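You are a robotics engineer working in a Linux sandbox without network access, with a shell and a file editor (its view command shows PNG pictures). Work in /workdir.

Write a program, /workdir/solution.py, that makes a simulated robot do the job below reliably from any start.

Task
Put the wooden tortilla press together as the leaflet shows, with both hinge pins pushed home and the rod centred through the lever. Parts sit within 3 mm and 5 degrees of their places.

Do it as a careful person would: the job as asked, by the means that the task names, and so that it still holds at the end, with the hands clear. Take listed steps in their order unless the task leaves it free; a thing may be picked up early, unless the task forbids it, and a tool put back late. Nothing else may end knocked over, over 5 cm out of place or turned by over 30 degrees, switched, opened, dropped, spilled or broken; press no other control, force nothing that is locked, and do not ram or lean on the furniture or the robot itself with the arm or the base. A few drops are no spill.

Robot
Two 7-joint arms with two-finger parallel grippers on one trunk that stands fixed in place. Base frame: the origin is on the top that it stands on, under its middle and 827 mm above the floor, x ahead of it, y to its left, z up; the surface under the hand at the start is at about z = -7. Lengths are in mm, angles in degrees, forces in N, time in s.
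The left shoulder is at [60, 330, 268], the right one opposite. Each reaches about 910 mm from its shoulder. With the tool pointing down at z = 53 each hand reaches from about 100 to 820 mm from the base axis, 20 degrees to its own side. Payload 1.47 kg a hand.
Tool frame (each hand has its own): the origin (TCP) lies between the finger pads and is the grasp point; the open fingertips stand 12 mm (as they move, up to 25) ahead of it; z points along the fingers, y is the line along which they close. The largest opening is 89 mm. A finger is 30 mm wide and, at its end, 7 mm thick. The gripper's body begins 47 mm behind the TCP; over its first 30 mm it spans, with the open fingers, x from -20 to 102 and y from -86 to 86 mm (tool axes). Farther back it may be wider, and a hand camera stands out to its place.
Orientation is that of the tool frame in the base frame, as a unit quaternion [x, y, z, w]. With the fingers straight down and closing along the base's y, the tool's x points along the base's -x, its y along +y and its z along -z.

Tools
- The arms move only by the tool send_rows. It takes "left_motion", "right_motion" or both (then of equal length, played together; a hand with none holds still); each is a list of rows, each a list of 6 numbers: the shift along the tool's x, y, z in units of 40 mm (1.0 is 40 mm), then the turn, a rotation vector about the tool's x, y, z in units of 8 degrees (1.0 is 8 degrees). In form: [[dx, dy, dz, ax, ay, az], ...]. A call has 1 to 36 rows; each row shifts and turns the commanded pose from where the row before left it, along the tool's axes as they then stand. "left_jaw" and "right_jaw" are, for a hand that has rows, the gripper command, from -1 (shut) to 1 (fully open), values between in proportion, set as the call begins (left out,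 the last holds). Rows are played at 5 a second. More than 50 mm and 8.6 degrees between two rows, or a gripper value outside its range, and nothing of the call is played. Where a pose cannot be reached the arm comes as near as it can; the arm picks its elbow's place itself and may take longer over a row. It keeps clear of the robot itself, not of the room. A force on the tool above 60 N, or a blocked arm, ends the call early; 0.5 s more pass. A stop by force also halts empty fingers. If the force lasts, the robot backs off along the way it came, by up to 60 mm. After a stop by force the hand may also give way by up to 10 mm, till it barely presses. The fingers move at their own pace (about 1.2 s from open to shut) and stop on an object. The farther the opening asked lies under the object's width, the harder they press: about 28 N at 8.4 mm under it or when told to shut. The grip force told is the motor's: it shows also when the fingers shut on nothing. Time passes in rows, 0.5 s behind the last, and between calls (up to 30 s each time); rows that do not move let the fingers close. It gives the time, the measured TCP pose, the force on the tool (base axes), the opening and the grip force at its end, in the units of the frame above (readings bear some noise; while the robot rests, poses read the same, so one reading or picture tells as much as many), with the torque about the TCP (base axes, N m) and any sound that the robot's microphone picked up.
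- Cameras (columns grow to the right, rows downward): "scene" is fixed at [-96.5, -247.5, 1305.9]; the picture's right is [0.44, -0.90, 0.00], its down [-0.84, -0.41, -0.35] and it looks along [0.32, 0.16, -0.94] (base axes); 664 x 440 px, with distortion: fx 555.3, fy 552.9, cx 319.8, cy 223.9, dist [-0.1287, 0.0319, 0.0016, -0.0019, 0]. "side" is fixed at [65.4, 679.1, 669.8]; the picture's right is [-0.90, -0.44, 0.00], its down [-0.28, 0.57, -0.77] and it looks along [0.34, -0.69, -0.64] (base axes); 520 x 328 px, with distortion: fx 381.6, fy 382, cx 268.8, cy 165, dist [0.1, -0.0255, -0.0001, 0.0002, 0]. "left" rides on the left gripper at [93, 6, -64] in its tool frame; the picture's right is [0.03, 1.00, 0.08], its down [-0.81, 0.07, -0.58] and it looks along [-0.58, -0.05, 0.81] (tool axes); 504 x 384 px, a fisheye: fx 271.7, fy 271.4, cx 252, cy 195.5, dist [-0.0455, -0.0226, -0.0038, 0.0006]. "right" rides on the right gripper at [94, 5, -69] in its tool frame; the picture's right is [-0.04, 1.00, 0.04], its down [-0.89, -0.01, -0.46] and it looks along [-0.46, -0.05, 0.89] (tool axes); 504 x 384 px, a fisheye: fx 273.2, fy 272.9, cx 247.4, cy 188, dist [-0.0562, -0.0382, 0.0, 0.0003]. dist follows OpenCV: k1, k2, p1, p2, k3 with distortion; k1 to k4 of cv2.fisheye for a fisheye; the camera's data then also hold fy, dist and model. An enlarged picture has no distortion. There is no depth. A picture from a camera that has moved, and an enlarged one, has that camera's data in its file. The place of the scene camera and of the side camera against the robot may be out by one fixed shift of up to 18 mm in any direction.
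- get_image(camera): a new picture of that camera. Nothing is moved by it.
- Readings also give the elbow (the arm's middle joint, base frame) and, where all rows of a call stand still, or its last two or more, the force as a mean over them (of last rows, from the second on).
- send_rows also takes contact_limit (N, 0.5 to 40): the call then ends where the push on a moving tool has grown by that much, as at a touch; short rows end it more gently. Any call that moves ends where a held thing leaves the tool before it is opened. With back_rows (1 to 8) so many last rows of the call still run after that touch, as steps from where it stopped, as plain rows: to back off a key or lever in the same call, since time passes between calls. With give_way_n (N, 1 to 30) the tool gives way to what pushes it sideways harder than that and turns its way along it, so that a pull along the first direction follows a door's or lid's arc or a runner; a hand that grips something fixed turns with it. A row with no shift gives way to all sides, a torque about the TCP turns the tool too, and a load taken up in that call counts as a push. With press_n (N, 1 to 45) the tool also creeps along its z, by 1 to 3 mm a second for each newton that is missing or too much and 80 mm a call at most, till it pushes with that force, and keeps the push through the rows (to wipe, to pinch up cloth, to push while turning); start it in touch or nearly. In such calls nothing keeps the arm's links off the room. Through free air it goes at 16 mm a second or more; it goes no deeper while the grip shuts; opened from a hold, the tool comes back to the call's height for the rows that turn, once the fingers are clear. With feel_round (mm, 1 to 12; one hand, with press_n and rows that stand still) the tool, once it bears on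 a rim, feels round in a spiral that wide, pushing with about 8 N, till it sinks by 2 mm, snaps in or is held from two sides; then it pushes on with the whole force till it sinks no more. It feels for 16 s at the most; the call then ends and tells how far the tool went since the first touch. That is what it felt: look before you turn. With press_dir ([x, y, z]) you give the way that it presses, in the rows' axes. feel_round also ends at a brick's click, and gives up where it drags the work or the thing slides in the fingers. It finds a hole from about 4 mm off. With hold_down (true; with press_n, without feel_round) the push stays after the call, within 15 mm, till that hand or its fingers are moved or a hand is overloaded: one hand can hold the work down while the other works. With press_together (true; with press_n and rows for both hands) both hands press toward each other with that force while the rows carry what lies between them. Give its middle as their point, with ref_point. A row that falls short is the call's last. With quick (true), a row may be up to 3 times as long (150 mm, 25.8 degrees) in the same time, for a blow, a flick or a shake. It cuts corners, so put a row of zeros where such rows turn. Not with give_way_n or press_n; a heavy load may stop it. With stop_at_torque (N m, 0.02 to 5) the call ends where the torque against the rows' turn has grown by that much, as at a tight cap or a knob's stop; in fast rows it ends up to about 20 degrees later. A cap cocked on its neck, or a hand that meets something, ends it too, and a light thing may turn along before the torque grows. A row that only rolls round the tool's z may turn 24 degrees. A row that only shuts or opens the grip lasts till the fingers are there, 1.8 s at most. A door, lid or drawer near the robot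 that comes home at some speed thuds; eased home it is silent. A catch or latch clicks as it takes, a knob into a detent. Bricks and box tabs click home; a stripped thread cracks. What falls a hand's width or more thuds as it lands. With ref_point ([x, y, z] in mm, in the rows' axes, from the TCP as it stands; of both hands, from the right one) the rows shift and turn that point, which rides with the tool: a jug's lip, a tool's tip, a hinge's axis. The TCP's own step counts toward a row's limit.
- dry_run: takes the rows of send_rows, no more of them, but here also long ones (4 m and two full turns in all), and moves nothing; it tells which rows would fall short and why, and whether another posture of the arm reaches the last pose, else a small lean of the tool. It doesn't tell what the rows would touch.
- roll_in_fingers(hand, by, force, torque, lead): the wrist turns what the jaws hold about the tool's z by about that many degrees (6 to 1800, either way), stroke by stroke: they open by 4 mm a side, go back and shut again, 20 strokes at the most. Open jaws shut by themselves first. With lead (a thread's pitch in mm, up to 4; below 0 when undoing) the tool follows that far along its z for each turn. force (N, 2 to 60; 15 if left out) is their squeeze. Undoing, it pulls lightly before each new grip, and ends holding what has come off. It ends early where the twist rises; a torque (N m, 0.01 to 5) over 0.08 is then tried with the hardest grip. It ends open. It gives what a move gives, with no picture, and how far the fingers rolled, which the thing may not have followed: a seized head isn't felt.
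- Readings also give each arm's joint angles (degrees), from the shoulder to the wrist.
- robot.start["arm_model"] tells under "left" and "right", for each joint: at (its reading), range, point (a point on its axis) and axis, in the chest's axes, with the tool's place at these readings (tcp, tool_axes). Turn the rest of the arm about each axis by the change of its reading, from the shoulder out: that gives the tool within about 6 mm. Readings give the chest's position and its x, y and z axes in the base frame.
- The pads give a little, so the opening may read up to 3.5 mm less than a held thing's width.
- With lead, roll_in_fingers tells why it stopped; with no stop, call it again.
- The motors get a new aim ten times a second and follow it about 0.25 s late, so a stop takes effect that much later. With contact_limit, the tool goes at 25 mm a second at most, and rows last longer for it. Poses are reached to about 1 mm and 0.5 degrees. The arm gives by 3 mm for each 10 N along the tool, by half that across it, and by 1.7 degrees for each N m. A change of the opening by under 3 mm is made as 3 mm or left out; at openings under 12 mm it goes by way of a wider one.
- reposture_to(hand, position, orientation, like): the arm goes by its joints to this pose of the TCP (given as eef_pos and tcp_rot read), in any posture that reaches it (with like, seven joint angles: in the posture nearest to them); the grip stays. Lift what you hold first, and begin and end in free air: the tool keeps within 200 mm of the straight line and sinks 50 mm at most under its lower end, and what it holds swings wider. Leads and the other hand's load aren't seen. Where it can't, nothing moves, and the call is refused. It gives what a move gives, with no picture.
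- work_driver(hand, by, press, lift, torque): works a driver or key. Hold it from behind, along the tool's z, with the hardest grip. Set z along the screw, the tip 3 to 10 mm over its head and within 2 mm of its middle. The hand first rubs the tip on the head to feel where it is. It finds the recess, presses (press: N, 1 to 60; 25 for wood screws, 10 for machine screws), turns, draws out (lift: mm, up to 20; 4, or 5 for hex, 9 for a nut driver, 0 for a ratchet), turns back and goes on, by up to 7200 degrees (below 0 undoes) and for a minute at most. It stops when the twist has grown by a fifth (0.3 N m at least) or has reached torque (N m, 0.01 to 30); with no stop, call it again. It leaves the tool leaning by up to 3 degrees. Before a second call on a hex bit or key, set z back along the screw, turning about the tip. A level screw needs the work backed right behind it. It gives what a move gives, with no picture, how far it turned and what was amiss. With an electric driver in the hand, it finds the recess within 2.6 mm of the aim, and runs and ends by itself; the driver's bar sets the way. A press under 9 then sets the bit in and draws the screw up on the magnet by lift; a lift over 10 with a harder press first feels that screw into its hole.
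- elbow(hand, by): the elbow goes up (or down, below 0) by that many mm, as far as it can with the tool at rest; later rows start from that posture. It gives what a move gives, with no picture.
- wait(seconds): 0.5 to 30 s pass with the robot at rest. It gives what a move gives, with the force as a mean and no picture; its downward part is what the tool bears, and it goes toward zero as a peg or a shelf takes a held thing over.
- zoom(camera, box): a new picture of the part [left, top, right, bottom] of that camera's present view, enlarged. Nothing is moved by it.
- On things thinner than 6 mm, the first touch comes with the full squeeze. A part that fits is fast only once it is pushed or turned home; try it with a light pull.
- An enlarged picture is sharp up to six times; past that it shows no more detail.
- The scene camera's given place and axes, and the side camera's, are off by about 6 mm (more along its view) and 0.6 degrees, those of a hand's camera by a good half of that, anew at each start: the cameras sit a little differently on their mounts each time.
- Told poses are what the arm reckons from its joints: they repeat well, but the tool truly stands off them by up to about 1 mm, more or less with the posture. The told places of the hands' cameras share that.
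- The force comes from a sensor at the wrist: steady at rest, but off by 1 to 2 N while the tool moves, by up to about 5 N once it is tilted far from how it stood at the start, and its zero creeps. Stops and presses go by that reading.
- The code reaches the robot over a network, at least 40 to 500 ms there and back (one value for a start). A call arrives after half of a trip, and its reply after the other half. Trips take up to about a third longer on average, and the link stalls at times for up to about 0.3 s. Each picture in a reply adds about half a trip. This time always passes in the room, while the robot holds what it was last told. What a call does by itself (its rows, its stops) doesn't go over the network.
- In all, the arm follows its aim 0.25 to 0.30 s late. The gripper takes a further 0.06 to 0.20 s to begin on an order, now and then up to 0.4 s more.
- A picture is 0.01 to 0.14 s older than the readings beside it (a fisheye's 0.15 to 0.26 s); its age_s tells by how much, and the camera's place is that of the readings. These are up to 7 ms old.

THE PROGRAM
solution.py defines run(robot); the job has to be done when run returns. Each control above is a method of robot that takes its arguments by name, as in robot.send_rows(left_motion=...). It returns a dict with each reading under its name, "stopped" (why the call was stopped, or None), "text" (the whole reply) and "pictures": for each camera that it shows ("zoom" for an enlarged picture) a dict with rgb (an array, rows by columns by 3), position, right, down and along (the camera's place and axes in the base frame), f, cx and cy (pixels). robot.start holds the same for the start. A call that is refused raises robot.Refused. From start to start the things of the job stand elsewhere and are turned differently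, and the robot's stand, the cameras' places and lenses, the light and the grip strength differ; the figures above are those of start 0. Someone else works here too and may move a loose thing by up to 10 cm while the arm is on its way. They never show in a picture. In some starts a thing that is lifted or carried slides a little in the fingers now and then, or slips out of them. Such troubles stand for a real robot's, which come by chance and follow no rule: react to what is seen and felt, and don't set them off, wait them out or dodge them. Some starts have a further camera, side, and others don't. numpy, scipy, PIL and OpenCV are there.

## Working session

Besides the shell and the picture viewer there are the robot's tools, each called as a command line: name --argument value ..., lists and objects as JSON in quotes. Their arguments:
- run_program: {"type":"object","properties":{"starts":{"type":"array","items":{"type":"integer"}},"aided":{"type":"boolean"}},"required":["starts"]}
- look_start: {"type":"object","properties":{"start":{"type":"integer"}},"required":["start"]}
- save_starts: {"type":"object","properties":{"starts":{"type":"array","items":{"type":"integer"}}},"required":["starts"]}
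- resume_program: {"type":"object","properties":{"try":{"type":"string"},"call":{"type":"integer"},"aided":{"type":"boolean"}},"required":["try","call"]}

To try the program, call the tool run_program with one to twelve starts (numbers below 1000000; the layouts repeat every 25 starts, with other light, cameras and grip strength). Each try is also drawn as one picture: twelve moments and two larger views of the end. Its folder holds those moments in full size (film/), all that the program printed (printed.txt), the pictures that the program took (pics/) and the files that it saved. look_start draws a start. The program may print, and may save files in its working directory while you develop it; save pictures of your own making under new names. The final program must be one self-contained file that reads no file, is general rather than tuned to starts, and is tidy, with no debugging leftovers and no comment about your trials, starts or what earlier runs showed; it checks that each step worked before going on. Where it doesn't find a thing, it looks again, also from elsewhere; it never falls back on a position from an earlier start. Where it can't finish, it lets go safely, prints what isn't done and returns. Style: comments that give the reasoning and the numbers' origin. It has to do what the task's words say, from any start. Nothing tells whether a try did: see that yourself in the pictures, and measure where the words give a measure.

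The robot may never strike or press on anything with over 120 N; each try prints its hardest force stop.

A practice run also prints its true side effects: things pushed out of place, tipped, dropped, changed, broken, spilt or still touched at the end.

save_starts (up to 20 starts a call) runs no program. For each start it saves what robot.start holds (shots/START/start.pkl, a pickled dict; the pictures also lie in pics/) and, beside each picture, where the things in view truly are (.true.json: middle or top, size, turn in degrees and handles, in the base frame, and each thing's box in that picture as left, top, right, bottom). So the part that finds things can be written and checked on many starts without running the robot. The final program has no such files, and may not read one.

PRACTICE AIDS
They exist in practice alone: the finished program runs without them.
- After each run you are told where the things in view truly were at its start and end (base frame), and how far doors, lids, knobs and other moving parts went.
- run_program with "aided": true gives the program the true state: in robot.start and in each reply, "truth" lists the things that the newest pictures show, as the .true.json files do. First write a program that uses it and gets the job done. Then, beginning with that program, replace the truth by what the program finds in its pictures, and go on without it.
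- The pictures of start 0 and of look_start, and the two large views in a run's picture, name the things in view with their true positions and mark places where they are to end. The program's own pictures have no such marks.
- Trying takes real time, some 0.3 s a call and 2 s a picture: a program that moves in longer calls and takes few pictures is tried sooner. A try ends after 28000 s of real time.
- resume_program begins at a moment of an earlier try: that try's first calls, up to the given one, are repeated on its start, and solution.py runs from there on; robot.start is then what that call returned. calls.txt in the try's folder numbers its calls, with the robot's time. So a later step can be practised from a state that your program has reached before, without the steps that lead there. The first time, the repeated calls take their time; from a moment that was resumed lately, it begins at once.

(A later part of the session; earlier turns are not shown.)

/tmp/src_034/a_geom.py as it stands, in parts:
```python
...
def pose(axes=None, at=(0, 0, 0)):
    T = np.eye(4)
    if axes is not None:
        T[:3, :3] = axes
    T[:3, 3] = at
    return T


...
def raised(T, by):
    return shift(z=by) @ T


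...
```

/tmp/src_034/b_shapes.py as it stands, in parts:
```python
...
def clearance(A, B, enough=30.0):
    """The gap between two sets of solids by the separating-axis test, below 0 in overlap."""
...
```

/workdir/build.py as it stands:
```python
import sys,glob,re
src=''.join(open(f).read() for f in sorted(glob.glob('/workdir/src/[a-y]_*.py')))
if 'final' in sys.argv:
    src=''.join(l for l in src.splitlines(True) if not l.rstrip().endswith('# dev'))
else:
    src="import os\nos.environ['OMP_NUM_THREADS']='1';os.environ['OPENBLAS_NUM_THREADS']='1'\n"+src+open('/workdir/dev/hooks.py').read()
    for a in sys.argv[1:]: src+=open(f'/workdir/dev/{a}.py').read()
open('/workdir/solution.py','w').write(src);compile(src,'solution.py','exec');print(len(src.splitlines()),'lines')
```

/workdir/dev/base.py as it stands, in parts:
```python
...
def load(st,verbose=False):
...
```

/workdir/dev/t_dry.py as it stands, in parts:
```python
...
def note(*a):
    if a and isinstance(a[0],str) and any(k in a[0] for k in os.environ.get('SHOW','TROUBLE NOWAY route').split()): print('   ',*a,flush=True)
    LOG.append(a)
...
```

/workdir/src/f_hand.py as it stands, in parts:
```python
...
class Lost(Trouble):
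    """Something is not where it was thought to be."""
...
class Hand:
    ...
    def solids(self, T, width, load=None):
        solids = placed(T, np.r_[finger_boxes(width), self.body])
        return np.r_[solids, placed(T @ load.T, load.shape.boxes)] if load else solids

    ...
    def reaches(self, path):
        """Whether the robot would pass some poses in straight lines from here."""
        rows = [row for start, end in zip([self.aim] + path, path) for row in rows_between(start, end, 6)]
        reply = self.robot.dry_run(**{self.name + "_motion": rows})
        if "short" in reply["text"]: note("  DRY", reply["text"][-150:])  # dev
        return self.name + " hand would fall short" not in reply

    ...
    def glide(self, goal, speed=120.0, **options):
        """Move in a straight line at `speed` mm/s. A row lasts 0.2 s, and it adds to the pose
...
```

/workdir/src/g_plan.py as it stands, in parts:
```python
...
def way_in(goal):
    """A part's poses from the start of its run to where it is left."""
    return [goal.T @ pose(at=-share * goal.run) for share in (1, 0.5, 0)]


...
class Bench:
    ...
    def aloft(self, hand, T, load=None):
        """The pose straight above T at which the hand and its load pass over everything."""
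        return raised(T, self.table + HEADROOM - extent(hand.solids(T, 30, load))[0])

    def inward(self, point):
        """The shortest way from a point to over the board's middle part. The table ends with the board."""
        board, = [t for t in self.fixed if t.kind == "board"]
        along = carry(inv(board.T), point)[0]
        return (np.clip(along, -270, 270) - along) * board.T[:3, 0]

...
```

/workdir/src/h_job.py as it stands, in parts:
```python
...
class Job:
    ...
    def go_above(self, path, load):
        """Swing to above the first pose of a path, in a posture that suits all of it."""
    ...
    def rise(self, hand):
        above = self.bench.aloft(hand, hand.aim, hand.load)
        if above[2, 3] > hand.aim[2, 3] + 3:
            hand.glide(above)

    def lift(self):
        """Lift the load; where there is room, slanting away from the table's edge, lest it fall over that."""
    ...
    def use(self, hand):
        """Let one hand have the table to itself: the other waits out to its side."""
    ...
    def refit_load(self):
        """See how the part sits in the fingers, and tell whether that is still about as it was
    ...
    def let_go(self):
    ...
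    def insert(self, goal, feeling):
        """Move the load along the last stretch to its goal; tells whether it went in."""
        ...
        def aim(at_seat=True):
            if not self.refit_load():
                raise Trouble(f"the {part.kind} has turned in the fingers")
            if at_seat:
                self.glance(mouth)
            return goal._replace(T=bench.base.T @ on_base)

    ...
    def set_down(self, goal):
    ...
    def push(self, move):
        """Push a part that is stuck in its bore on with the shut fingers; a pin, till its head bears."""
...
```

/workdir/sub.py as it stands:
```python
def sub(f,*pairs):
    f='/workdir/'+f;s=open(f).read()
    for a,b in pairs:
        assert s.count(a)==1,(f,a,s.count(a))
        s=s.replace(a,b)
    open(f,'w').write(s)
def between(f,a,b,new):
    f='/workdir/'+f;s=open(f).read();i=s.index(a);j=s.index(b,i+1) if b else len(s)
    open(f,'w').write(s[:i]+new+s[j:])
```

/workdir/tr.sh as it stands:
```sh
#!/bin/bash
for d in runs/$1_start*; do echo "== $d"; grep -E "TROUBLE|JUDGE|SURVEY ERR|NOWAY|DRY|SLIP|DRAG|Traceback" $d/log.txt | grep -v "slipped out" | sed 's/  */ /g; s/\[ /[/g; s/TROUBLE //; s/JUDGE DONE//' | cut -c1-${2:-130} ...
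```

```bash
cd /workdir; python - <<'E'
import sys; sys.path.insert(0,'/workdir')
from sub import *
between('src/h_job.py','    def lift(self):','    def use(self','''    def lift(self):
        """Lift the load. Where there is room it goes aslant: away from the table's edge, lest it
        fall over that, and from the arms' columns, lest it brush them."""
        bench, hand = self.bench, self.hand
        beside = clearance(hand.solids(hand.aim, hand.width, hand.load), bench.trunk, 25)
        away = bench.inward(hand.aim[:3, 3]) + 3 * (25 - beside) * X
        things = np.concatenate([thing.solids() for thing in bench.things()])
        for slant in (away, 0.4 * away) if np.linalg.norm(away) > 20 else ():
            ends = [raised(hand.aim, 8), pose(at=slant) @ bench.aloft(hand, hand.aim, hand.load)]
            swept = np.concatenate([hand.solids(T, hand.width, hand.load) for T in np.linspace(*ends, 16)])
            if clearance(swept, things, 5) > 4 and clearance(swept, bench.trunk, 5) > min(4, beside - 1) \\
                    and hand.reaches(ends):
                hand.glide(ends[0])
                hand.glide(ends[1])
                break
        self.rise(hand)

''')
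between('src/h_job.py','    def set_down(self, goal):','    def push(self','''    def set_down(self, goal):
        """Lower the load till it bears. What stops it well above its place is no ground to leave it on."""
        hand = self.hand
        self.go_above([T @ inv(hand.load.T) for T in way_in(goal)], hand.load)
        above, steady = hand.aim, self.refit_load()
        T = goal.T @ inv(hand.load.T)
        hand.glide(self.bench.aloft(hand, T, hand.load))
        hand.glide(raised(T, 12), 25, contact_limit=6)
        if steady and hand.T[2, 3] > T[2, 3] + 25:
            hand.refused.append(above)
            raise Lost(f"something is in the {self.held.kind}'s way")
        hand.glide(raised(T, -4), 6, contact_limit=4)
        self.let_go()

''')
E
cat dev/t_dry.py
```

```text
exec(open('/workdir/dev/t_plan.py').read().split("if __name__")[0])
import traceback
LOG=[]
def note(*a):
    if a and isinstance(a[0],str) and any(k in a[0] for k in os.environ.get('SHOW','TROUBLE NOWAY route').split()): print('   ',*a,flush=True)
    LOG.append(a)
show=lambda *a:0
class V:
    def __init__(s,T): s.T=T
class Ev:
    def __init__(s,*a): pass
    def score(s,*a): return 1,1
Evidence=Ev; lengthwise=lambda shape,T,*a:T
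def _swing(h,q): h.q=np.array(q); h.T=h.aim=h.arm.tool_at(q); h.swings=getattr(h,'swings',0)+1
def _glide(h,goal,speed=0,width=None,**o):
    for T in [h.T@nudge(offset(h.T,goal)*k/3) for k in (1,2,3)]: (h.q,),_=h.arm.toward(h.q[None],T,10)
    h.T=h.aim=goal; h.stopped=None
    if width is not None: h.width=width
def _jaws(h,w): h.width=getattr(h,'expect',0) if w==0 else w; h.expect=0 if w==0 else getattr(h,'expect',0)
Hand.swing=_swing;Hand.glide=_glide;Hand.jaws=_jaws;Hand.rest=lambda h:0;Hand.reaches=lambda h,p:True
Hand.views=lambda h,p,r:[V(h.T@h.mount)]
def _drive(h,g,m): h.glide(g); return 0
Hand.drive=_drive
Hand.press=lambda h,way,f,*a,**o: h.glide(raised(h.aim,-8 if f>5 else 8))
Job.refit=Job.refit_press=Job.glance=lambda *a,**k:0
Job.refit_load=lambda j:True
def _survey(j):
    for h in j.hands: h.calibrated=True
    aside=next(j.asides)
    n=[len(j.overview(h,aside)) for h in (j.hand,j.bench.other(j.hand))]
    if min(n)<9: print('    overview',n)
    j.lost,j.unseen=False,None
Job.survey=_survey
_take=Job.take
def _take2(j,m): m.hand.expect=m.grasp.width; _take(j,m)
Job.take=_take2
_post=Route.postures;RT=[]
def _post2(r):
    t=time.time()
    try: w=_post(r);RT.append((time.time()-t,len(w)));return w
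    except NoWay: RT.append((time.time()-t,0));raise
Route.postures=_post2
def dry(j):
    RT.clear();LOG.clear();t=time.time()
    try: j.work()
    except Trouble as e: print('    GAVE UP',e)
    R=np.array(RT)
    print('   undone',j.undone(),f'{time.time()-t:.0f}s routes {len(R)} {R[:,0].sum():.0f}s max {R[:,0].max():.1f}s legs',np.bincount(R[:,1].astype(int)),' '.join(f'{l[1][:2]}{l[2][0].upper()}{l[3]:.0f}{"" if l[7] else "s"}' for l in LOG if l[0]=='MOVE'),flush=True)
if __name__=='__main__':
  for st in map(int,sys.argv[1:]):
    print('start',st,flush=True);dry(setup(st))
```

```bash
cd /workdir; python - <<'E'
import sys; sys.path.insert(0,'/workdir')
from sub import *
sub('src/h_job.py',('''                hand.glide(ends[0])
''','''                note("  slant", hand.load.kind, round(beside, 1), away, slant)  # dev
                hand.glide(ends[0])
'''))
E
(SHOW="TROUBLE NOWAY slant" timeout 560 python dev/t_dry.py 3 0 1 2 4 5 > /tmp/dry_a.txt 2>&1 &  SHOW="TROUBLE NOWAY slant" timeout 560 python dev/t_dry.py 9 6 7 8 10 11 > /tmp/dry_b.txt 2>&1; wait); cat /tmp/dry_a.txt /tmp/dry_b.txt
```

```text
start 3
      slant short post 25 [-8.9  85.65  0.  ] [-8.9  85.65  0.  ]
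      slant short post 25 [-8.54 82.2   0.  ] [-8.54 82.2   0.  ]
      slant plate -3.4 [85.29  0.    0.  ] [85.29  0.    0.  ]
      slant tall post 25 [-4.31 41.51  0.  ] [-4.31 41.51  0.  ]
   undone {} 45s routes 113 4s max 0.2s legs [ 0 84 19  9  0  1] shR1 shL3 plR3 piL3 piL1 piR6 piR1 taR2 taR6 leR1 roL6 roL0
start 0
      slant short post 25 [ 3.28 65.59  0.  ] [ 3.28 65.59  0.  ]
      slant pin 25 [ -3.25 -64.98   0.  ] [ -3.25 -64.98   0.  ]
      slant tall post 25 [ 4.5  90.07  0.  ] [ 4.5  90.07  0.  ]
   undone {} 45s routes 115 3s max 0.2s legs [ 0 91 15  8  1] shR1 shL3 plR3 piL3 piL1 piR4 piR0 taR1 taL2 leL1 roL4 roL0
start 1
      slant tall post 25 [ -3.88 101.08   0.  ] [ -3.88 101.08   0.  ]
      slant tall post 25 [-3.25 84.58  0.  ] [-3.25 84.58  0.  ]
   undone {} 56s routes 115 4s max 0.5s legs [ 0 94  7 12  1  1] shR0 shL2 plR3 piL4 piL1 piL5 piL1 taR2 taR2 leR3 roL6 roL1
start 2
      slant plate 25 [  6.82 -70.36   0.  ] [  6.82 -70.36   0.  ]
      slant pin 22.7 [ -2.94 100.16   0.  ] [ -2.94 100.16   0.  ]
      slant pin 25 [  2.58 -26.6    0.  ] [  2.58 -26.6    0.  ]
      NOWAY right [-160.   -6.    0.  113.    0.   73.    0.] [  25.   40.   45.   89.    5.   76. -125.] he arm")
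NoWay: no free way for the arm
    TROUBLE NoWay('the other hand cannot hold the press')
      slant tall post 25 [ -9.83 101.47   0.  ] [ -9.83 101.47   0.  ]
   undone {} 116s routes 127 6s max 3.3s legs [  1 107  12   6   1] shR1 shR2 plL3 piL6 piL3 piL8 piL1s piL9s piR5 piR2 taR1 taR2 leL2 roL5 roL0
start 4
   undone {} 52s routes 114 4s max 0.2s legs [ 0 89 15  9  1] shR1 shL2 plL2 piL3 piL1 piR5 piR1 taR1 taL9 leR3 roL6 roL1
start 5
      slant short post 25 [-2.84 91.56  0.  ] [-2.84 91.56  0.  ]
      slant pin 25 [  2.5  -80.85   0.  ] [  2.5  -80.85   0.  ]
      slant tall post 25 [-0.77 24.88  0.  ] [-0.77 24.88  0.  ]
   undone {} 52s routes 114 3s max 0.2s legs [ 0 89 17  8] shR1 shL2 plR3 piL4 piL1 piR4 piR0 taR1 taL3 leL1 roL5 roL0
start 9
      slant pin 25 [ -9.58 134.13   0.  ] [ -9.58 134.13   0.  ]
   undone {} 74s routes 129 5s max 1.0s legs [ 0 96 25  4  0  4] shR10s shR5 shR12s shL6 plL3 piL4 piL1 piR5 piR1 taR1 taL11s taL5 leL2 roL5 roL0
start 6
      slant short post 25 [ 7.99 80.    0.  ] [ 7.99 80.    0.  ]
      slant pin 25 [ -5.29 -52.96   0.  ] [ -5.29 -52.96   0.  ]
      slant tall post 9.3 [47.09  0.    0.  ] [47.09  0.    0.  ]
   undone {} 58s routes 118 3s max 0.2s legs [ 0 98 15  5] shR1 shR1 plR1 piL4 piL1 piR9s piR4 piR1 taR1 taL3 leL2 roL5 roL1
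start 7
      slant tall post 25 [ 4.43 53.56  0.  ] [ 4.43 53.56  0.  ]
   undone {} 48s routes 111 3s max 0.2s legs [ 0 90 12  9] shR0 shR2 plR2 piR3 piR1 piL4 piL1 taL1 taR3 leL2 roL5 roL0
start 8
      slant short post 25 [-5.93 89.67  0.  ] [-5.93 89.67  0.  ]
      slant short post 25 [-5.33 80.58  0.  ] [-5.33 80.58  0.  ]
   undone {} 63s routes 117 3s max 0.2s legs [ 0 97 12  8] shR1 shR3 plR1 piR4 piR1 piL4 piL2 taL1 taL9s taR6 leL2 roL5 roL0
start 10
      slant short post 25 [-3.98 99.64  0.  ] [-3.98 99.64  0.  ]
      slant pin 25 [  2.23 -55.81   0.  ] [  2.23 -55.81   0.  ]
      slant tall post 25 [-2.18 54.52  0.  ] [-2.18 54.52  0.  ]
   undone {} 54s routes 112 3s max 0.2s legs [ 0 91 14  7] shR1 shR2 plR1 piR3 piR1 piL4 piL1 taL1 taR2 leR2 roL6 roL1
start 11
      slant plate 11.7 [39.78  0.    0.  ] [39.78  0.    0.  ]
      slant tall post 25 [-5.6  71.83  0.  ] [-5.6  71.83  0.  ]
   undone {} 114s routes 118 3s max 0.2s legs [ 0 96 12 10] shR1 shL2 plR3 piR3 piR1 piL13s piL4 piL2 taL2 taR3 leR2 roR6 roR0
```

```bash
cd /workdir; python build.py; df -h /workdir | tail -1; du -sh runs
```

```text
2529 lines
/dev/vda        252G   12G   70G  15% /
9.9G	runs
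```

run_program --starts '[100,101,102,103,104,105,106,107,108,109,110,111]' --aided true

```text
start 100: the program ran to its end; ended at 1354 s after 785 calls; force stops 0; side effects: none; picture: runs/036_start100/film.png
truly, at the start (base frame, mm): press base middle [342.0, 4.0, 18.0], turned -93.0 degrees; short hinge post middle [293.0, -333.0, 27.0], turned -133.0 degrees; tall lever post middle [190.0, -150.0, 49.0], turned -149.0 degrees; hinge pin middle [373.0, 351.0, 10.0], turned -23.0 degrees; short hinge post middle [511.0, -56.0, 27.0], turned 40.0 degrees; tall lever post middle [433.0, -362.0, 49.0], turned 95.0 degrees; hinge pin middle [425.0, -227.0, 10.0], turned -131.0 degrees; pressing plate middle [290.0, 215.0, 26.0], turned 83.0 degrees; press lever middle [340.0, -137.0, 14.0], turned 88.0 degrees; lever rod middle [211.0, -267.0, 17.0], turned 87.0 degrees; tortilla press leaflet middle [689.0, -62.0, 126.0], turned -98.0 degrees; tortilla press board middle [352.0, 3.0, 6.0], turned -93.0 degrees
truly, at the end (base frame, mm): press base middle [343.0, 4.0, 18.0], turned -93.0 degrees; short hinge post middle [448.0, -68.0, 39.0], turned 87.0 degrees; tall lever post middle [231.0, -13.0, 61.0], turned -93.0 degrees; hinge pin middle [454.0, 64.0, 46.0], turned 87.0 degrees; short hinge post middle [455.0, 66.0, 39.0], turned 87.0 degrees; tall lever post middle [233.0, 32.0, 61.0], turned 87.0 degrees; hinge pin middle [448.0, -65.0, 46.0], turned -93.0 degrees; pressing plate middle [361.0, 4.0, 56.0], turned -93.0 degrees; press lever middle [341.0, 4.0, 89.0], turned -94.0 degrees; lever rod middle [231.0, 10.0, 89.0], turned -94.0 degrees; tortilla press board middle [352.0, 3.0, 6.0], turned -93.0 degrees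; tortilla press leaflet middle [689.0, -62.0, 126.0], turned -98.0 degrees

start 101: the program ran to its end; ended at 920 s after 613 calls; force stops 0; side effects: none; picture: runs/036_start101/film.png
truly, at the start (base frame, mm): press base middle [293.0, 37.0, 19.0], turned -175.0 degrees; short hinge post middle [207.0, -147.0, 28.0], turned 9.0 degrees; tall lever post middle [351.0, -326.0, 49.0], turned 87.0 degrees; hinge pin middle [484.0, 278.0, 11.0], turned -29.0 degrees; short hinge post middle [505.0, -247.0, 28.0], turned -179.0 degrees; tall lever post middle [488.0, -338.0, 49.0], turned -70.0 degrees; hinge pin middle [290.0, -186.0, 11.0], turned -120.0 degrees; pressing plate middle [279.0, 311.0, 27.0], turned 73.0 degrees; press lever middle [352.0, -123.0, 15.0], turned 94.0 degrees; lever rod middle [232.0, -250.0, 18.0], turned -88.0 degrees; tortilla press leaflet middle [673.0, 122.0, 127.0], turned -91.0 degrees; tortilla press board middle [347.0, 29.0, 6.0], turned -88.0 degrees
truly, at the end (base frame, mm): press base middle [294.0, 37.0, 19.0], turned -175.0 degrees; short hinge post middle [238.0, -77.0, 40.0], turned 5.0 degrees; tall lever post middle [262.0, 144.0, 61.0], turned -175.0 degrees; hinge pin middle [367.0, -65.0, 46.0], turned 5.0 degrees; short hinge post middle [370.0, -65.0, 39.0], turned -175.0 degrees; tall lever post middle [307.0, 148.0, 61.0], turned 5.0 degrees; hinge pin middle [241.0, -76.0, 47.0], turned -175.0 degrees; pressing plate middle [296.0, 18.0, 56.0], turned -175.0 degrees; press lever middle [293.0, 38.0, 89.0], turned -176.0 degrees; lever rod middle [284.0, 146.0, 89.0], turned 5.0 degrees; tortilla press board middle [348.0, 29.0, 6.0], turned -88.0 degrees; tortilla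 press leaflet middle [673.0, 122.0, 127.0], turned -91.0 degrees

start 102: the program ran to its end; ended at 1113 s after 683 calls; force stops 0; side effects: none; picture: runs/036_start102/film.png
truly, at the start (base frame, mm): press base middle [353.0, 132.0, 19.0], turned 99.0 degrees; short hinge post middle [426.0, -49.0, 27.0], turned -31.0 degrees; tall lever post middle [358.0, -342.0, 48.0], turned -56.0 degrees; hinge pin middle [469.0, 345.0, 8.0], turned -173.0 degrees; short hinge post middle [370.0, -224.0, 27.0], turned 92.0 degrees; tall lever post middle [444.0, -249.0, 48.0], turned -39.0 degrees; hinge pin middle [287.0, -334.0, 11.0], turned -129.0 degrees; pressing plate middle [302.0, 346.0, 26.0], turned -179.0 degrees; press lever middle [298.0, -88.0, 15.0], turned -39.0 degrees; lever rod middle [236.0, -250.0, 18.0], turned -84.0 degrees; tortilla press leaflet middle [649.0, 68.0, 128.0], turned -87.0 degrees; tortilla press board middle [332.0, 26.0, 7.0], turned -84.0 degrees
truly, at the end (base frame, mm): press base middle [353.0, 131.0, 19.0], turned 99.0 degrees; short hinge post middle [260.0, 50.0, 39.0], turned 101.0 degrees; tall lever post middle [454.0, 169.0, 60.0], turned -81.0 degrees; hinge pin middle [240.0, 175.0, 46.0], turned 98.0 degrees; short hinge post middle [240.0, 178.0, 39.0], turned -82.0 degrees; tall lever post middle [461.0, 127.0, 60.0], turned -81.0 degrees; hinge pin middle [259.0, 53.0, 46.0], turned -79.0 degrees; pressing plate middle [333.0, 128.0, 55.0], turned 99.0 degrees; press lever middle [353.0, 131.0, 87.0], turned 100.0 degrees; lever rod middle [457.0, 148.0, 86.0], turned 99.0 degrees; tortilla press leaflet middle [649.0, 68.0, 128.0], turned -87.0 degrees; tortilla press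 board middle [333.0, 26.0, 7.0], turned -84.0 degrees

start 103: the program ran to its end; ended at 1378 s after 790 calls; force stops 0; side effects: none; picture: runs/036_start103/film.png
truly, at the start (base frame, mm): press base middle [369.0, 65.0, 20.0], turned -82.0 degrees; short hinge post middle [289.0, -325.0, 28.0], turned -163.0 degrees; tall lever post middle [350.0, -277.0, 50.0], turned -170.0 degrees; hinge pin middle [434.0, 351.0, 12.0], turned -90.0 degrees; short hinge post middle [522.0, -304.0, 28.0], turned 20.0 degrees; tall lever post middle [590.0, -281.0, 12.0], turned -158.0 degrees; hinge pin middle [466.0, -229.0, 12.0], turned 138.0 degrees; pressing plate middle [235.0, 284.0, 27.0], turned 95.0 degrees; press lever middle [395.0, -95.0, 16.0], turned 105.0 degrees; lever rod middle [244.0, -250.0, 18.0], turned -84.0 degrees; tortilla press board middle [341.0, 35.0, 7.0], turned -84.0 degrees; tortilla press leaflet middle [691.0, -37.0, 128.0], turned -86.0 degrees
truly, at the end (base frame, mm): press base middle [369.0, 66.0, 20.0], turned -82.0 degrees; short hinge post middle [484.0, 15.0, 40.0], turned -82.0 degrees; tall lever post middle [257.0, 73.0, 61.0], turned 98.0 degrees; hinge pin middle [466.0, 144.0, 47.0], turned 98.0 degrees; short hinge post middle [466.0, 146.0, 40.0], turned 97.0 degrees; tall lever post middle [263.0, 29.0, 61.0], turned 98.0 degrees; hinge pin middle [484.0, 18.0, 47.0], turned -82.0 degrees; pressing plate middle [388.0, 69.0, 57.0], turned -82.0 degrees; press lever middle [367.0, 66.0, 90.0], turned -83.0 degrees; lever rod middle [260.0, 51.0, 89.0], turned -82.0 degrees; tortilla press board middle [341.0, 35.0, 7.0], turned -84.0 degrees

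start 104: the program ran to its end; ended at 1008 s after 659 calls; force stops 0; side effects: none; picture: runs/036_start104/film.png
truly, at the start (base frame, mm): press base middle [364.0, 5.0, 22.0], turned -95.0 degrees; short hinge post middle [449.0, -196.0, 30.0], turned -54.0 degrees; tall lever post middle [545.0, 23.0, 42.0], turned -114.0 degrees; hinge pin middle [573.0, 244.0, 5.0], turned -82.0 degrees; short hinge post middle [293.0, -211.0, 30.0], turned -88.0 degrees; tall lever post middle [155.0, -121.0, 8.0], turned 132.0 degrees; hinge pin middle [419.0, -365.0, 12.0], turned -57.0 degrees; pressing plate middle [349.0, 267.0, 29.0], turned 68.0 degrees; press lever middle [502.0, -293.0, 18.0], turned -7.0 degrees; lever rod middle [230.0, -247.0, 21.0], turned 85.0 degrees; tortilla press board middle [374.0, 4.0, 10.0], turned -95.0 degrees; tortilla press leaflet middle [682.0, -135.0, 131.0], turned -96.0 degrees
truly, at the end (base frame, mm): press base middle [365.0, 5.0, 22.0], turned -95.0 degrees; short hinge post middle [473.0, 60.0, 42.0], turned 85.0 degrees; tall lever post middle [263.0, 35.0, 62.0], turned -95.0 degrees; hinge pin middle [473.0, 57.0, 48.0], turned 85.0 degrees; short hinge post middle [462.0, -67.0, 42.0], turned 85.0 degrees; tall lever post middle [259.0, -7.0, 62.0], turned 85.0 degrees; hinge pin middle [463.0, -64.0, 48.0], turned -95.0 degrees; pressing plate middle [384.0, 4.0, 58.0], turned -95.0 degrees; press lever middle [364.0, 6.0, 89.0], turned -94.0 degrees; lever rod middle [261.0, 14.0, 89.0], turned 85.0 degrees; tortilla press board middle [374.0, 4.0, 10.0], turned -95.0 degrees; tortilla press leaflet middle [682.0, -135.0, 131.0], turned -96.0 degrees

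start 105: the program ran to its end; ended at 1164 s after 648 calls; force stops 0; side effects: none; picture: runs/036_start105/film.png
truly, at the start (base frame, mm): press base middle [372.0, 31.0, 20.0], turned -90.0 degrees; short hinge post middle [492.0, -347.0, 29.0], turned -146.0 degrees; tall lever post middle [525.0, -279.0, 51.0], turned 70.0 degrees; hinge pin middle [467.0, 364.0, 12.0], turned 177.0 degrees; short hinge post middle [231.0, -158.0, 29.0], turned -171.0 degrees; tall lever post middle [212.0, -300.0, 41.0], turned -162.0 degrees; hinge pin middle [371.0, -252.0, 12.0], turned 124.0 degrees; pressing plate middle [285.0, 282.0, 28.0], turned 8.0 degrees; press lever middle [405.0, -131.0, 16.0], turned 109.0 degrees; lever rod middle [257.0, -267.0, 19.0], turned -88.0 degrees; tortilla press leaflet middle [719.0, 67.0, 128.0], turned -81.0 degrees; tortilla press board middle [375.0, 12.0, 8.0], turned -88.0 degrees
truly, at the end (base frame, mm): press base middle [373.0, 31.0, 20.0], turned -90.0 degrees; short hinge post middle [481.0, 97.0, 41.0], turned -90.0 degrees; tall lever post middle [264.0, 54.0, 62.0], turned 90.0 degrees; hinge pin middle [481.0, 94.0, 48.0], turned 90.0 degrees; short hinge post middle [480.0, -36.0, 41.0], turned -90.0 degrees; tall lever post middle [263.0, 10.0, 62.0], turned 90.0 degrees; hinge pin middle [480.0, -34.0, 48.0], turned -90.0 degrees; pressing plate middle [392.0, 31.0, 57.0], turned -91.0 degrees; press lever middle [372.0, 30.0, 91.0], turned -91.0 degrees; lever rod middle [264.0, 32.0, 90.0], turned -90.0 degrees; tortilla press board middle [375.0, 12.0, 8.0], turned -88.0 degrees

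start 106: the program ran to its end; ended at 1773 s after 1098 calls; force stops 0; side effects: none; picture: runs/036_start106/film.png
truly, at the start (base frame, mm): press base middle [346.0, -65.0, 14.0], turned -98.0 degrees; short hinge post middle [521.0, -417.0, 13.0], turned -138.0 degrees; tall lever post middle [193.0, -264.0, 33.0], turned 85.0 degrees; hinge pin middle [563.0, 271.0, 5.0], turned -158.0 degrees; short hinge post middle [522.0, -144.0, 22.0], turned -1.0 degrees; tall lever post middle [439.0, -266.0, 42.0], turned 80.0 degrees; hinge pin middle [416.0, -332.0, 6.0], turned 151.0 degrees; pressing plate middle [343.0, 210.0, 21.0], turned 12.0 degrees; press lever middle [379.0, -205.0, 10.0], turned 86.0 degrees; lever rod middle [241.0, -299.0, 12.0], turned 84.0 degrees; tortilla press board middle [386.0, -52.0, 2.0], turned -96.0 degrees; tortilla press leaflet middle [738.0, 3.0, 123.0], turned -106.0 degrees
truly, at the end (base frame, mm): press base middle [347.0, -64.0, 14.0], turned -98.0 degrees; short hinge post middle [439.0, -141.0, 33.0], turned -100.0 degrees; tall lever post middle [241.0, -71.0, 53.0], turned 82.0 degrees; hinge pin middle [457.0, -19.0, 40.0], turned 85.0 degrees; short hinge post middle [457.0, -16.0, 33.0], turned -96.0 degrees; tall lever post middle [247.0, -29.0, 53.0], turned -98.0 degrees; hinge pin middle [440.0, -139.0, 40.0], turned -101.0 degrees; pressing plate middle [366.0, -66.0, 49.0], turned -98.0 degrees; press lever middle [345.0, -64.0, 80.0], turned -97.0 degrees; lever rod middle [244.0, -50.0, 80.0], turned 82.0 degrees; tortilla press board middle [386.0, -52.0, 2.0], turned -96.0 degrees

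start 107: the program ran to its end; ended at 1465 s after 904 calls; force stops 0; side effects: none; picture: runs/036_start107/film.png
truly, at the start (base frame, mm): press base middle [335.0, -31.0, 19.0], turned -95.0 degrees; short hinge post middle [492.0, -119.0, 28.0], turned 0.0 degrees; tall lever post middle [495.0, -45.0, 49.0], turned -171.0 degrees; hinge pin middle [441.0, 95.0, 11.0], turned 117.0 degrees; short hinge post middle [493.0, -197.0, 28.0], turned 174.0 degrees; tall lever post middle [391.0, -359.0, 49.0], turned -103.0 degrees; hinge pin middle [250.0, -250.0, 11.0], turned 106.0 degrees; pressing plate middle [290.0, 158.0, 27.0], turned -99.0 degrees; press lever middle [342.0, -182.0, 15.0], turned 78.0 degrees; lever rod middle [195.0, -298.0, 18.0], turned -95.0 degrees; tortilla press board middle [345.0, -32.0, 6.0], turned -95.0 degrees; tortilla press leaflet middle [702.0, -103.0, 126.0], turned -106.0 degrees
truly, at the end (base frame, mm): press base middle [336.0, -31.0, 19.0], turned -95.0 degrees; short hinge post middle [439.0, -107.0, 39.0], turned 85.0 degrees; tall lever post middle [227.0, 1.0, 61.0], turned 85.0 degrees; hinge pin middle [439.0, -104.0, 46.0], turned -95.0 degrees; short hinge post middle [450.0, 27.0, 40.0], turned -95.0 degrees; tall lever post middle [223.0, -44.0, 61.0], turned -95.0 degrees; hinge pin middle [450.0, 24.0, 47.0], turned 86.0 degrees; pressing plate middle [355.0, -32.0, 56.0], turned -95.0 degrees; press lever middle [334.0, -31.0, 90.0], turned -96.0 degrees; lever rod middle [225.0, -22.0, 89.0], turned -96.0 degrees; tortilla press board middle [345.0, -32.0, 6.0], turned -95.0 degrees

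start 108: the program ran to its end; ended at 1097 s after 688 calls; force stops 0; side effects: none; picture: runs/036_start108/film.png
truly, at the start (base frame, mm): press base middle [398.0, 57.0, 23.0], turned 104.0 degrees; short hinge post middle [249.0, -346.0, 32.0], turned 78.0 degrees; tall lever post middle [567.0, -154.0, 9.0], turned 33.0 degrees; hinge pin middle [497.0, 226.0, 13.0], turned -151.0 degrees; short hinge post middle [406.0, -347.0, 32.0], turned -143.0 degrees; tall lever post middle [421.0, -233.0, 52.0], turned -132.0 degrees; hinge pin middle [462.0, -123.0, 16.0], turned -3.0 degrees; pressing plate middle [337.0, 249.0, 31.0], turned 87.0 degrees; press lever middle [290.0, -122.0, 19.0], turned 59.0 degrees; lever rod middle [254.0, -260.0, 22.0], turned 94.0 degrees; tortilla press board middle [357.0, 11.0, 11.0], turned -86.0 degrees; tortilla press leaflet middle [690.0, 66.0, 132.0], turned -82.0 degrees
truly, at the end (base frame, mm): press base middle [398.0, 56.0, 23.0], turned 105.0 degrees; short hinge post middle [314.0, -33.0, 43.0], turned 104.0 degrees; tall lever post middle [506.0, 61.0, 64.0], turned -76.0 degrees; hinge pin middle [283.0, 89.0, 49.0], turned 104.0 degrees; short hinge post middle [282.0, 91.0, 43.0], turned -76.0 degrees; tall lever post middle [495.0, 103.0, 64.0], turned -75.0 degrees; hinge pin middle [314.0, -30.0, 50.0], turned -76.0 degrees; pressing plate middle [381.0, 51.0, 59.0], turned 105.0 degrees; press lever middle [401.0, 56.0, 91.0], turned 104.0 degrees; lever rod middle [501.0, 83.0, 90.0], turned 105.0 degrees; tortilla press leaflet middle [690.0, 66.0, 132.0], turned -82.0 degrees; tortilla press board middle [357.0, 11.0, 11.0], turned -86.0 degrees
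truly, parts that move: nutcracker lever turns from 0 (shut) to 100 (open) degrees: 100 at the start, 100 to 100 on the way, 100 at the end

start 109: the program ran to its end; ended at 1844 s after 1026 calls; force stops 0; side effects: none; picture: runs/036_start109/film.png
truly, at the start (base frame, mm): press base middle [267.0, 33.0, 14.0], turned 7.0 degrees; short hinge post middle [590.0, -153.0, 2.0], turned 160.0 degrees; tall lever post middle [156.0, -191.0, 0.0], turned -51.0 degrees; hinge pin middle [498.0, 185.0, 6.0], turned -165.0 degrees; short hinge post middle [589.0, -20.0, 2.0], turned -146.0 degrees; tall lever post middle [453.0, -161.0, 43.0], turned 168.0 degrees; hinge pin middle [441.0, -360.0, -3.0], turned -169.0 degrees; pressing plate middle [329.0, 278.0, 22.0], turned 97.0 degrees; press lever middle [390.0, -127.0, 10.0], turned 108.0 degrees; lever rod middle [270.0, -245.0, 13.0], turned 94.0 degrees; tortilla press board middle [373.0, 29.0, 2.0], turned -86.0 degrees; tortilla press leaflet middle [718.0, -74.0, 123.0], turned -90.0 degrees
truly, at the end (base frame, mm): press base middle [261.0, 34.0, 14.0], turned 8.0 degrees; short hinge post middle [312.0, 147.0, 34.0], turned 8.0 degrees; tall lever post middle [254.0, -75.0, 55.0], turned -172.0 degrees; hinge pin middle [310.0, 147.0, 41.0], turned 7.0 degrees; short hinge post middle [184.0, 129.0, 34.0], turned 7.0 degrees; tall lever post middle [297.0, -68.0, 55.0], turned -172.0 degrees; hinge pin middle [186.0, 130.0, 41.0], turned -172.0 degrees; pressing plate middle [258.0, 53.0, 50.0], turned 8.0 degrees; press lever middle [261.0, 33.0, 82.0], turned 8.0 degrees; lever rod middle [277.0, -71.0, 82.0], turned -172.0 degrees; tortilla press board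 middle [373.0, 30.0, 2.0], turned -86.0 degrees

start 110: the program ran to its end; ended at 1104 s after 713 calls; force stops 0; side effects: none; picture: runs/036_start110/film.png
truly, at the start (base frame, mm): press base middle [340.0, 3.0, 23.0], turned -96.0 degrees; short hinge post middle [353.0, -299.0, 32.0], turned 140.0 degrees; tall lever post middle [201.0, -200.0, 54.0], turned -137.0 degrees; hinge pin middle [461.0, 334.0, 15.0], turned -149.0 degrees; short hinge post middle [501.0, -380.0, 32.0], turned -112.0 degrees; tall lever post middle [435.0, -338.0, 54.0], turned -35.0 degrees; hinge pin middle [509.0, -153.0, 15.0], turned -93.0 degrees; pressing plate middle [301.0, 225.0, 31.0], turned -6.0 degrees; press lever middle [352.0, -149.0, 19.0], turned 90.0 degrees; lever rod middle [233.0, -299.0, 22.0], turned 92.0 degrees; tortilla press board middle [349.0, -16.0, 11.0], turned -88.0 degrees; tortilla press leaflet middle [713.0, 22.0, 131.0], turned -85.0 degrees
truly, at the end (base frame, mm): press base middle [342.0, 4.0, 23.0], turned -95.0 degrees; short hinge post middle [444.0, -72.0, 44.0], turned -95.0 degrees; tall lever post middle [229.0, -8.0, 66.0], turned 86.0 degrees; hinge pin middle [445.0, -69.0, 51.0], turned -95.0 degrees; short hinge post middle [456.0, 62.0, 44.0], turned 85.0 degrees; tall lever post middle [233.0, 36.0, 66.0], turned 85.0 degrees; hinge pin middle [455.0, 59.0, 51.0], turned 85.0 degrees; pressing plate middle [361.0, 3.0, 61.0], turned -95.0 degrees; press lever middle [339.0, 4.0, 95.0], turned -95.0 degrees; lever rod middle [230.0, 13.0, 94.0], turned 85.0 degrees; tortilla press board middle [349.0, -16.0, 11.0], turned -88.0 degrees

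start 111: the program ran to its end; ended at 1329 s after 819 calls; force stops 0; side effects: none; picture: runs/036_start111/film.png
truly, at the start (base frame, mm): press base middle [331.0, 29.0, 13.0], turned -88.0 degrees; short hinge post middle [265.0, -251.0, 22.0], turned 47.0 degrees; tall lever post middle [416.0, -315.0, 42.0], turned -117.0 degrees; hinge pin middle [468.0, 175.0, 4.0], turned -136.0 degrees; short hinge post middle [505.0, -28.0, 12.0], turned 114.0 degrees; tall lever post middle [326.0, -262.0, 42.0], turned -127.0 degrees; hinge pin middle [177.0, -330.0, -3.0], turned 62.0 degrees; pressing plate middle [230.0, 263.0, 21.0], turned 11.0 degrees; press lever middle [355.0, -101.0, 10.0], turned 99.0 degrees; lever rod middle [230.0, -245.0, 12.0], turned -86.0 degrees; tortilla press leaflet middle [688.0, -17.0, 123.0], turned -74.0 degrees; tortilla press board middle [329.0, 23.0, 2.0], turned -86.0 degrees
truly, at the end (base frame, mm): press base middle [332.0, 27.0, 13.0], turned -88.0 degrees; short hinge post middle [436.0, -32.0, 33.0], turned 92.0 degrees; tall lever post middle [227.0, 45.0, 53.0], turned -88.0 degrees; hinge pin middle [431.0, 92.0, 39.0], turned 92.0 degrees; short hinge post middle [431.0, 94.0, 33.0], turned -88.0 degrees; tall lever post middle [229.0, 3.0, 53.0], turned -88.0 degrees; hinge pin middle [436.0, -29.0, 40.0], turned -88.0 degrees; pressing plate middle [350.0, 28.0, 49.0], turned -88.0 degrees; press lever middle [331.0, 27.0, 80.0], turned -89.0 degrees; lever rod middle [228.0, 24.0, 80.0], turned 92.0 degrees; tortilla press board middle [329.0, 22.0, 2.0], turned -86.0 degrees
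truly, parts that move: mill setting screw turns from 0 (shut) to 180 (open) degrees: 74.8 at the start, 74.8 to 74.8 on the way, 74.8 at the end
```

```bash
cd /workdir; ./tr.sh 036
```

```text
== runs/036_start100
 732 Lost('the base is not where it was')
1584 Lost('the lever has been moved')
2028  9 short 1.1 tall 0.6 pin 1.8 short 0.4 tall 0.7 pin 1.2 plate 2.8 lever 0.2 rod 1.6
== runs/036_start101
1386  9 short 0.7 tall 0.1 pin 0.8 short 0.7 tall 0.8 pin 0.5 plate 1.4 lever 1.3 rod 0.6
== runs/036_start102
 882 Trouble('the pin lies otherwise than thought')
2127  9 short 0.6 tall 0.5 pin 0.5 short 0.7 tall 0.5 pin 1.0 plate 0.5 lever 1.9 rod 1.7
== runs/036_start103
1031 SLIP at [450.1 -223.9 79.5]
1834 Lost('the hand met something')
2162  9 short 1.3 tall 1.1 pin 1.7 short 1.2 tall 1.2 pin 1.0 plate 1.3 lever 0.5 rod 1.7
== runs/036_start104
 814 Trouble('the pin lies otherwise than thought')
1647  9 short 0.6 tall 0.8 pin 0.7 short 0.9 tall 0.7 pin 0.5 plate 0.9 lever 1.3 rod 0.9
== runs/036_start105
1729  9 short 1.1 tall 0.8 pin 1.2 short 1.2 tall 0.4 pin 1.2 plate 1.6 lever 1.4 rod 1.3
== runs/036_start106
 511 SLIP at [528. 218.7 128.5]
 795 Lost('the base is not where it was')
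1163 SLIP at [429.2 -340.2 106.1]
1447 SLIP at [433.6 -339.8 122.2]
1643 SURVEY ERR pin [461.97 0.46 77.46] 43.1 [[456.0, -20.0, 40.0], [443.0, -304.0, 6.0]]
2424 Trouble('the pin lies otherwise than thought')
2642 Lost('the pin is not where it was')
3409  9 short 1.0 tall 1.2 pin 0.4 short 0.8 tall 1.2 pin 1.2 plate 0.8 lever 1.0 rod 1.3
== runs/036_start107
 193 SURVEY ERR pin [430.14 110.56 39.08] 33.9 [[441.0, 95.0, 11.0], [250.0, -250.0, 11.0]]
 883 Lost('the pin is not where it was')
1093 SURVEY ERR pin [190.62 -311.2 10.17] 86.0 [[440.0, -102.0, 46.0], [250.0, -249.0, 11.0]]
1093 SURVEY ERR rod [193.17 -302.59 19.49] 5.2 [[195.0, -298.0, 18.0]]
1166 Trouble('the rod lies otherwise than thought')
1298 Lost('the pin is not where it was')
1507 SURVEY ERR pin [329.96 110.63 9.93] 242.1 [[440.0, -102.0, 46.0], [250.0, -249.0, 11.0]]
1507 SURVEY ERR rod [339.51 120.93 18.75] 10.9 [[340.0, 119.0, 8.0]]
1590 Lost('the pin is not where it was')
2370  9 short 1.2 tall 0.7 pin 1.4 short 1.0 tall 0.8 pin 0.8 plate 2.0 lever 0.5 rod 1.7
== runs/036_start108
1433 SLIP at [465.6 -155.1 165.5]
1989  9 short 0.8 tall 1.3 pin 1.3 short 1.0 tall 0.9 pin 1.5 plate 2.0 lever 1.3 rod 1.4
== runs/036_start109
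 296 SURVEY ERR short post [171.82 -16.87 13.28] 417.3 [[590.0, -153.0, 2.0], [589.0, -20.0, 2.0]]
 501 Lost('the short post is not where it was')
2639  9 short 0.8 tall 0.6 pin 2.1 short 1.3 tall 0.9 pin 0.3 plate 0.8 lever 1.1 rod 2.1
== runs/036_start110
1138 SLIP at [351.9 -149.1 136. ]
1926  9 short 1.7 tall 1.3 pin 0.9 short 1.0 tall 0.4 pin 1.7 plate 1.8 lever 1.2 rod 1.4
== runs/036_start111
 881 SLIP at [445.1 154.3 164.9]
1456 Lost('the fingers missed the pin')
2586  9 short 0.8 tall 1.0 pin 1.9 short 1.1 tall 0.9 pin 0.9 plate 1.6 lever 0.9 rod 0.9
```

```bash
cd /workdir; ls runs/036_start100/pics | tail -8; cat dev/x_fine.py; cat dev/t_fine.py; python dev/t_fine.py 034 | tail -30
```

```text
836_zoom.json
836_zoom.png
840_zoom.json
840_zoom.png
841_scene.json
841_scene.png
842_left.json
842_left.png

_judge0 = _judge
def _judge(robot):
    _judge0(robot); j = _job[0]; b = j.bench; h = j.hand; out = []
    if j.undone(): return
    points, radius = landmarks(b.press); eyes = []
    for _ in range(3):
        if not any(j.swing(h, q) for q in itertools.islice(b.viewpoints(h, points, 215, h.aim, eyes, []), 8)): break
        h.rest(); eyes.append((h.T @ h.mount)[:3, 3])
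        for p, r in (((0, 0, 20), 180), ((0, 0, 20), 200), ((0, -112, 55), 80), ((0, 110, 25), 115)):
            frame, share = h.window(h.T, carry(b.base.T, p), r)
            if share < .3: continue
            rep = robot.zoom(camera=h.name, box=frame); pic = rep['pictures']['zoom']
            told = np.mean(h.told_mounts, 0)
            out.append(dict(pic={**pic, 'rgb': cv2.imencode('.png', pic['rgb'])[1]}, truth=rep.get('truth'), k=len(eyes), cast=h.cast, T=camera_pose(pic) @ inv(pose(Rotation.from_matrix(told[:3, :3]).as_matrix(), told[:3, 3])) @ h.mount))
    pickle.dump(dict(views=out, scale=b.scale, press=[(t.kind, t.T) for t in b.press]), open('fine.pkl', 'wb'))
exec(open('/workdir/dev/base.py').read())
np.set_printoptions(precision=1)
A=[]
for f in sorted(glob.glob(f'runs/{sys.argv[1]}*/fine.pkl')):
    D=pickle.load(open(f,'rb'));s=D['scale'];SH=make_shapes(s);P=[Thing(k,SH[k],T) for k,T in D['press']]
    seats=[t for v in leaflet_steps(s).values() for t in v]
    tr=[x for v in D['views'] for x in v['truth']]
    C=np.array([min([x['centre'] for x in tr if KIND.get(x['name'])==t.kind],key=lambda c:np.linalg.norm(t.T[:3,3]-c)) for t in P])
    N=np.array([[0,0,0]]+[min([q.T[:3,3] for q in seats if q.kind==t.kind],key=lambda c:np.linalg.norm(t.T[:3,3]-carry(P[0].T,c))) for t in P[1:]])
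    w=np.array([{'base':1.5,'short post':1,'tall post':1}.get(t.kind,0) for t in P])[:,None]
    r=least_squares(lambda x:((carry(shift(*x[:3])@P[0].T@turn(Z,x[3]),N)-C)*w).ravel(),np.zeros(4)).x
    Et=carry(inv(shift(*r[:3])@P[0].T@turn(Z,r[3])),C)-N
    Ep=carry(inv(P[0].T),[t.T[:3,3] for t in P])-N
    V=[View({**v['pic'],'rgb':cv2.imdecode(v['pic']['rgb'],1)},v['T'],[],v['cast']) for v in D['views']]
    F=[fit(t.shape,t.T,V,freedom(t.T,pose(),(1,1,1),(0,0,.4 if t.kind in('base',*FLAT) else 1)),[o for o in P if o is not t]).T for t in P]
    Ef=carry(inv(F[0]),[T[:3,3] for T in F])-N
    i={t.kind:k for k,t in enumerate(P)};A.append([[E[i[k]] for k in ('plate','lever','rod')] for E in (Et,Ep,Ef)])
    print(f[5:16],*[f'{k} T{Et[i[k]]} P{Ep[i[k]][:2]} F{Ef[i[k]][:2]}' for k in ('lever','rod')],'pins',[round(-np.sign(N[k,0])*Et[k,0],1) for k,t in enumerate(P) if t.kind=='pin'])
A=np.array(A);np.set_printoptions(precision=2)
for n,E in (('truth',A[:,0]),('prog-truth',A[:,1]-A[:,0]),('fine-truth',A[:,2]-A[:,0]),('prog-fine',A[:,1]-A[:,2])): print(n,'mean',*E.mean(0),'sd',*E.std(0))
034_start75 lever T[-0.   2.  -0.4] P[ 0.5 -0.5] F[ 0.3 -0.8] rod T[ 1.4  0.7 -0.6] P[ 1.2 -0.2] F[ 1.  -0.3] pins [np.float64(-0.7), np.float64(-0.9)]
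034_start76 lever T[ 0.9  1.9 -0.2] P[1.6 0.2] F[1.1 0.1] rod T[ 0.7  1.1 -0.4] P[1.1 0.7] F[0.9 0.6] pins [np.float64(-1.2), np.float64(-1.1)]
034_start77 lever T[-0.8  1.7 -0.3] P[-0.6 -1.2] F[-1.4 -1.2] rod T[-0.1  0.6 -1.5] P[-0.4 -0.3] F[-0.9 -0. ] pins [np.float64(0.0), np.float64(-1.3)]
034_start78 lever T[0.7 0.2 0.2] P[ 0.1 -0.1] F[ 0.2 -0.1] rod T[ 0.9 -0.5 -1. ] P[ 1.1 -0.6] F[ 1.2 -0.3] pins [np.float64(-0.9), np.float64(-0.3)]
034_start80 lever T[-0.8  1.   0.3] P[ 0.  -1.5] F[-0.6 -1.6] rod T[ 1.7 -0.1 -0.9] P[ 1.7 -0.1] F[1.1 0. ] pins [np.float64(-1.1), np.float64(-0.3)]
034_start82 lever T[-1.1  1.  -0.1] P[-0.4 -0.4] F[-1.7 -1.5] rod T[-0.2  0.9 -1.3] P[-0.6  1. ] F[-1.4  0. ] pins [np.float64(-1.1), np.float64(-1.3)]
034_start83 lever T[0.5 0.8 0. ] P[0.3 0.2] F[ 0.  -1.3] rod T[ 1.1 -0.1 -1.2] P[-0.2  0.1] F[0.7 0.1] pins [np.float64(-1.4), np.float64(-0.2)]
034_start85 lever T[-0.5  1.4  0.4] P[-0.6  0.3] F[-0.7  0.9] rod T[ 2.3 -0.6 -0.8] P[ 1.8 -0.3] F[ 1.6 -0.3] pins [np.float64(-1.4), np.float64(-0.0)]
034_start86 lever T[-0.3  0.9  0. ] P[-0.1 -0.9] F[-0.1 -0.8] rod T[ 1.1 -0.2 -0.1] P[0.4 0.1] F[0.6 0.1] pins [np.float64(-1.4), np.float64(-1.0)]
truth mean [-0.   -0.73  0.05] [-0.17  1.21 -0.03] [ 0.99  0.21 -0.89] sd [0.45 0.46 0.29] [0.68 0.56 0.27] [0.76 0.58 0.41]
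prog-truth mean [ 0.25  0.28 -0.05] [ 0.28 -1.63  0.24] [-0.31 -0.16  0.87] sd [0.33 0.35 0.29] [0.46 0.86 0.56] [0.48 0.43 0.5 ]
fine-truth mean [-0.17  0.01  0.05] [-0.16 -1.93  0.26] [-0.44 -0.22  0.34] sd [0.46 0.36 0.63] [0.38 0.92 0.75] [0.43 0.5  0.71]
prog-fine mean [ 0.42  0.27 -0.09] [ 0.44  0.29 -0.02] [0.13 0.06 0.53] sd [0.54 0.34 0.65] [0.42 0.62 0.68] [0.46 0.35 0.67]
```

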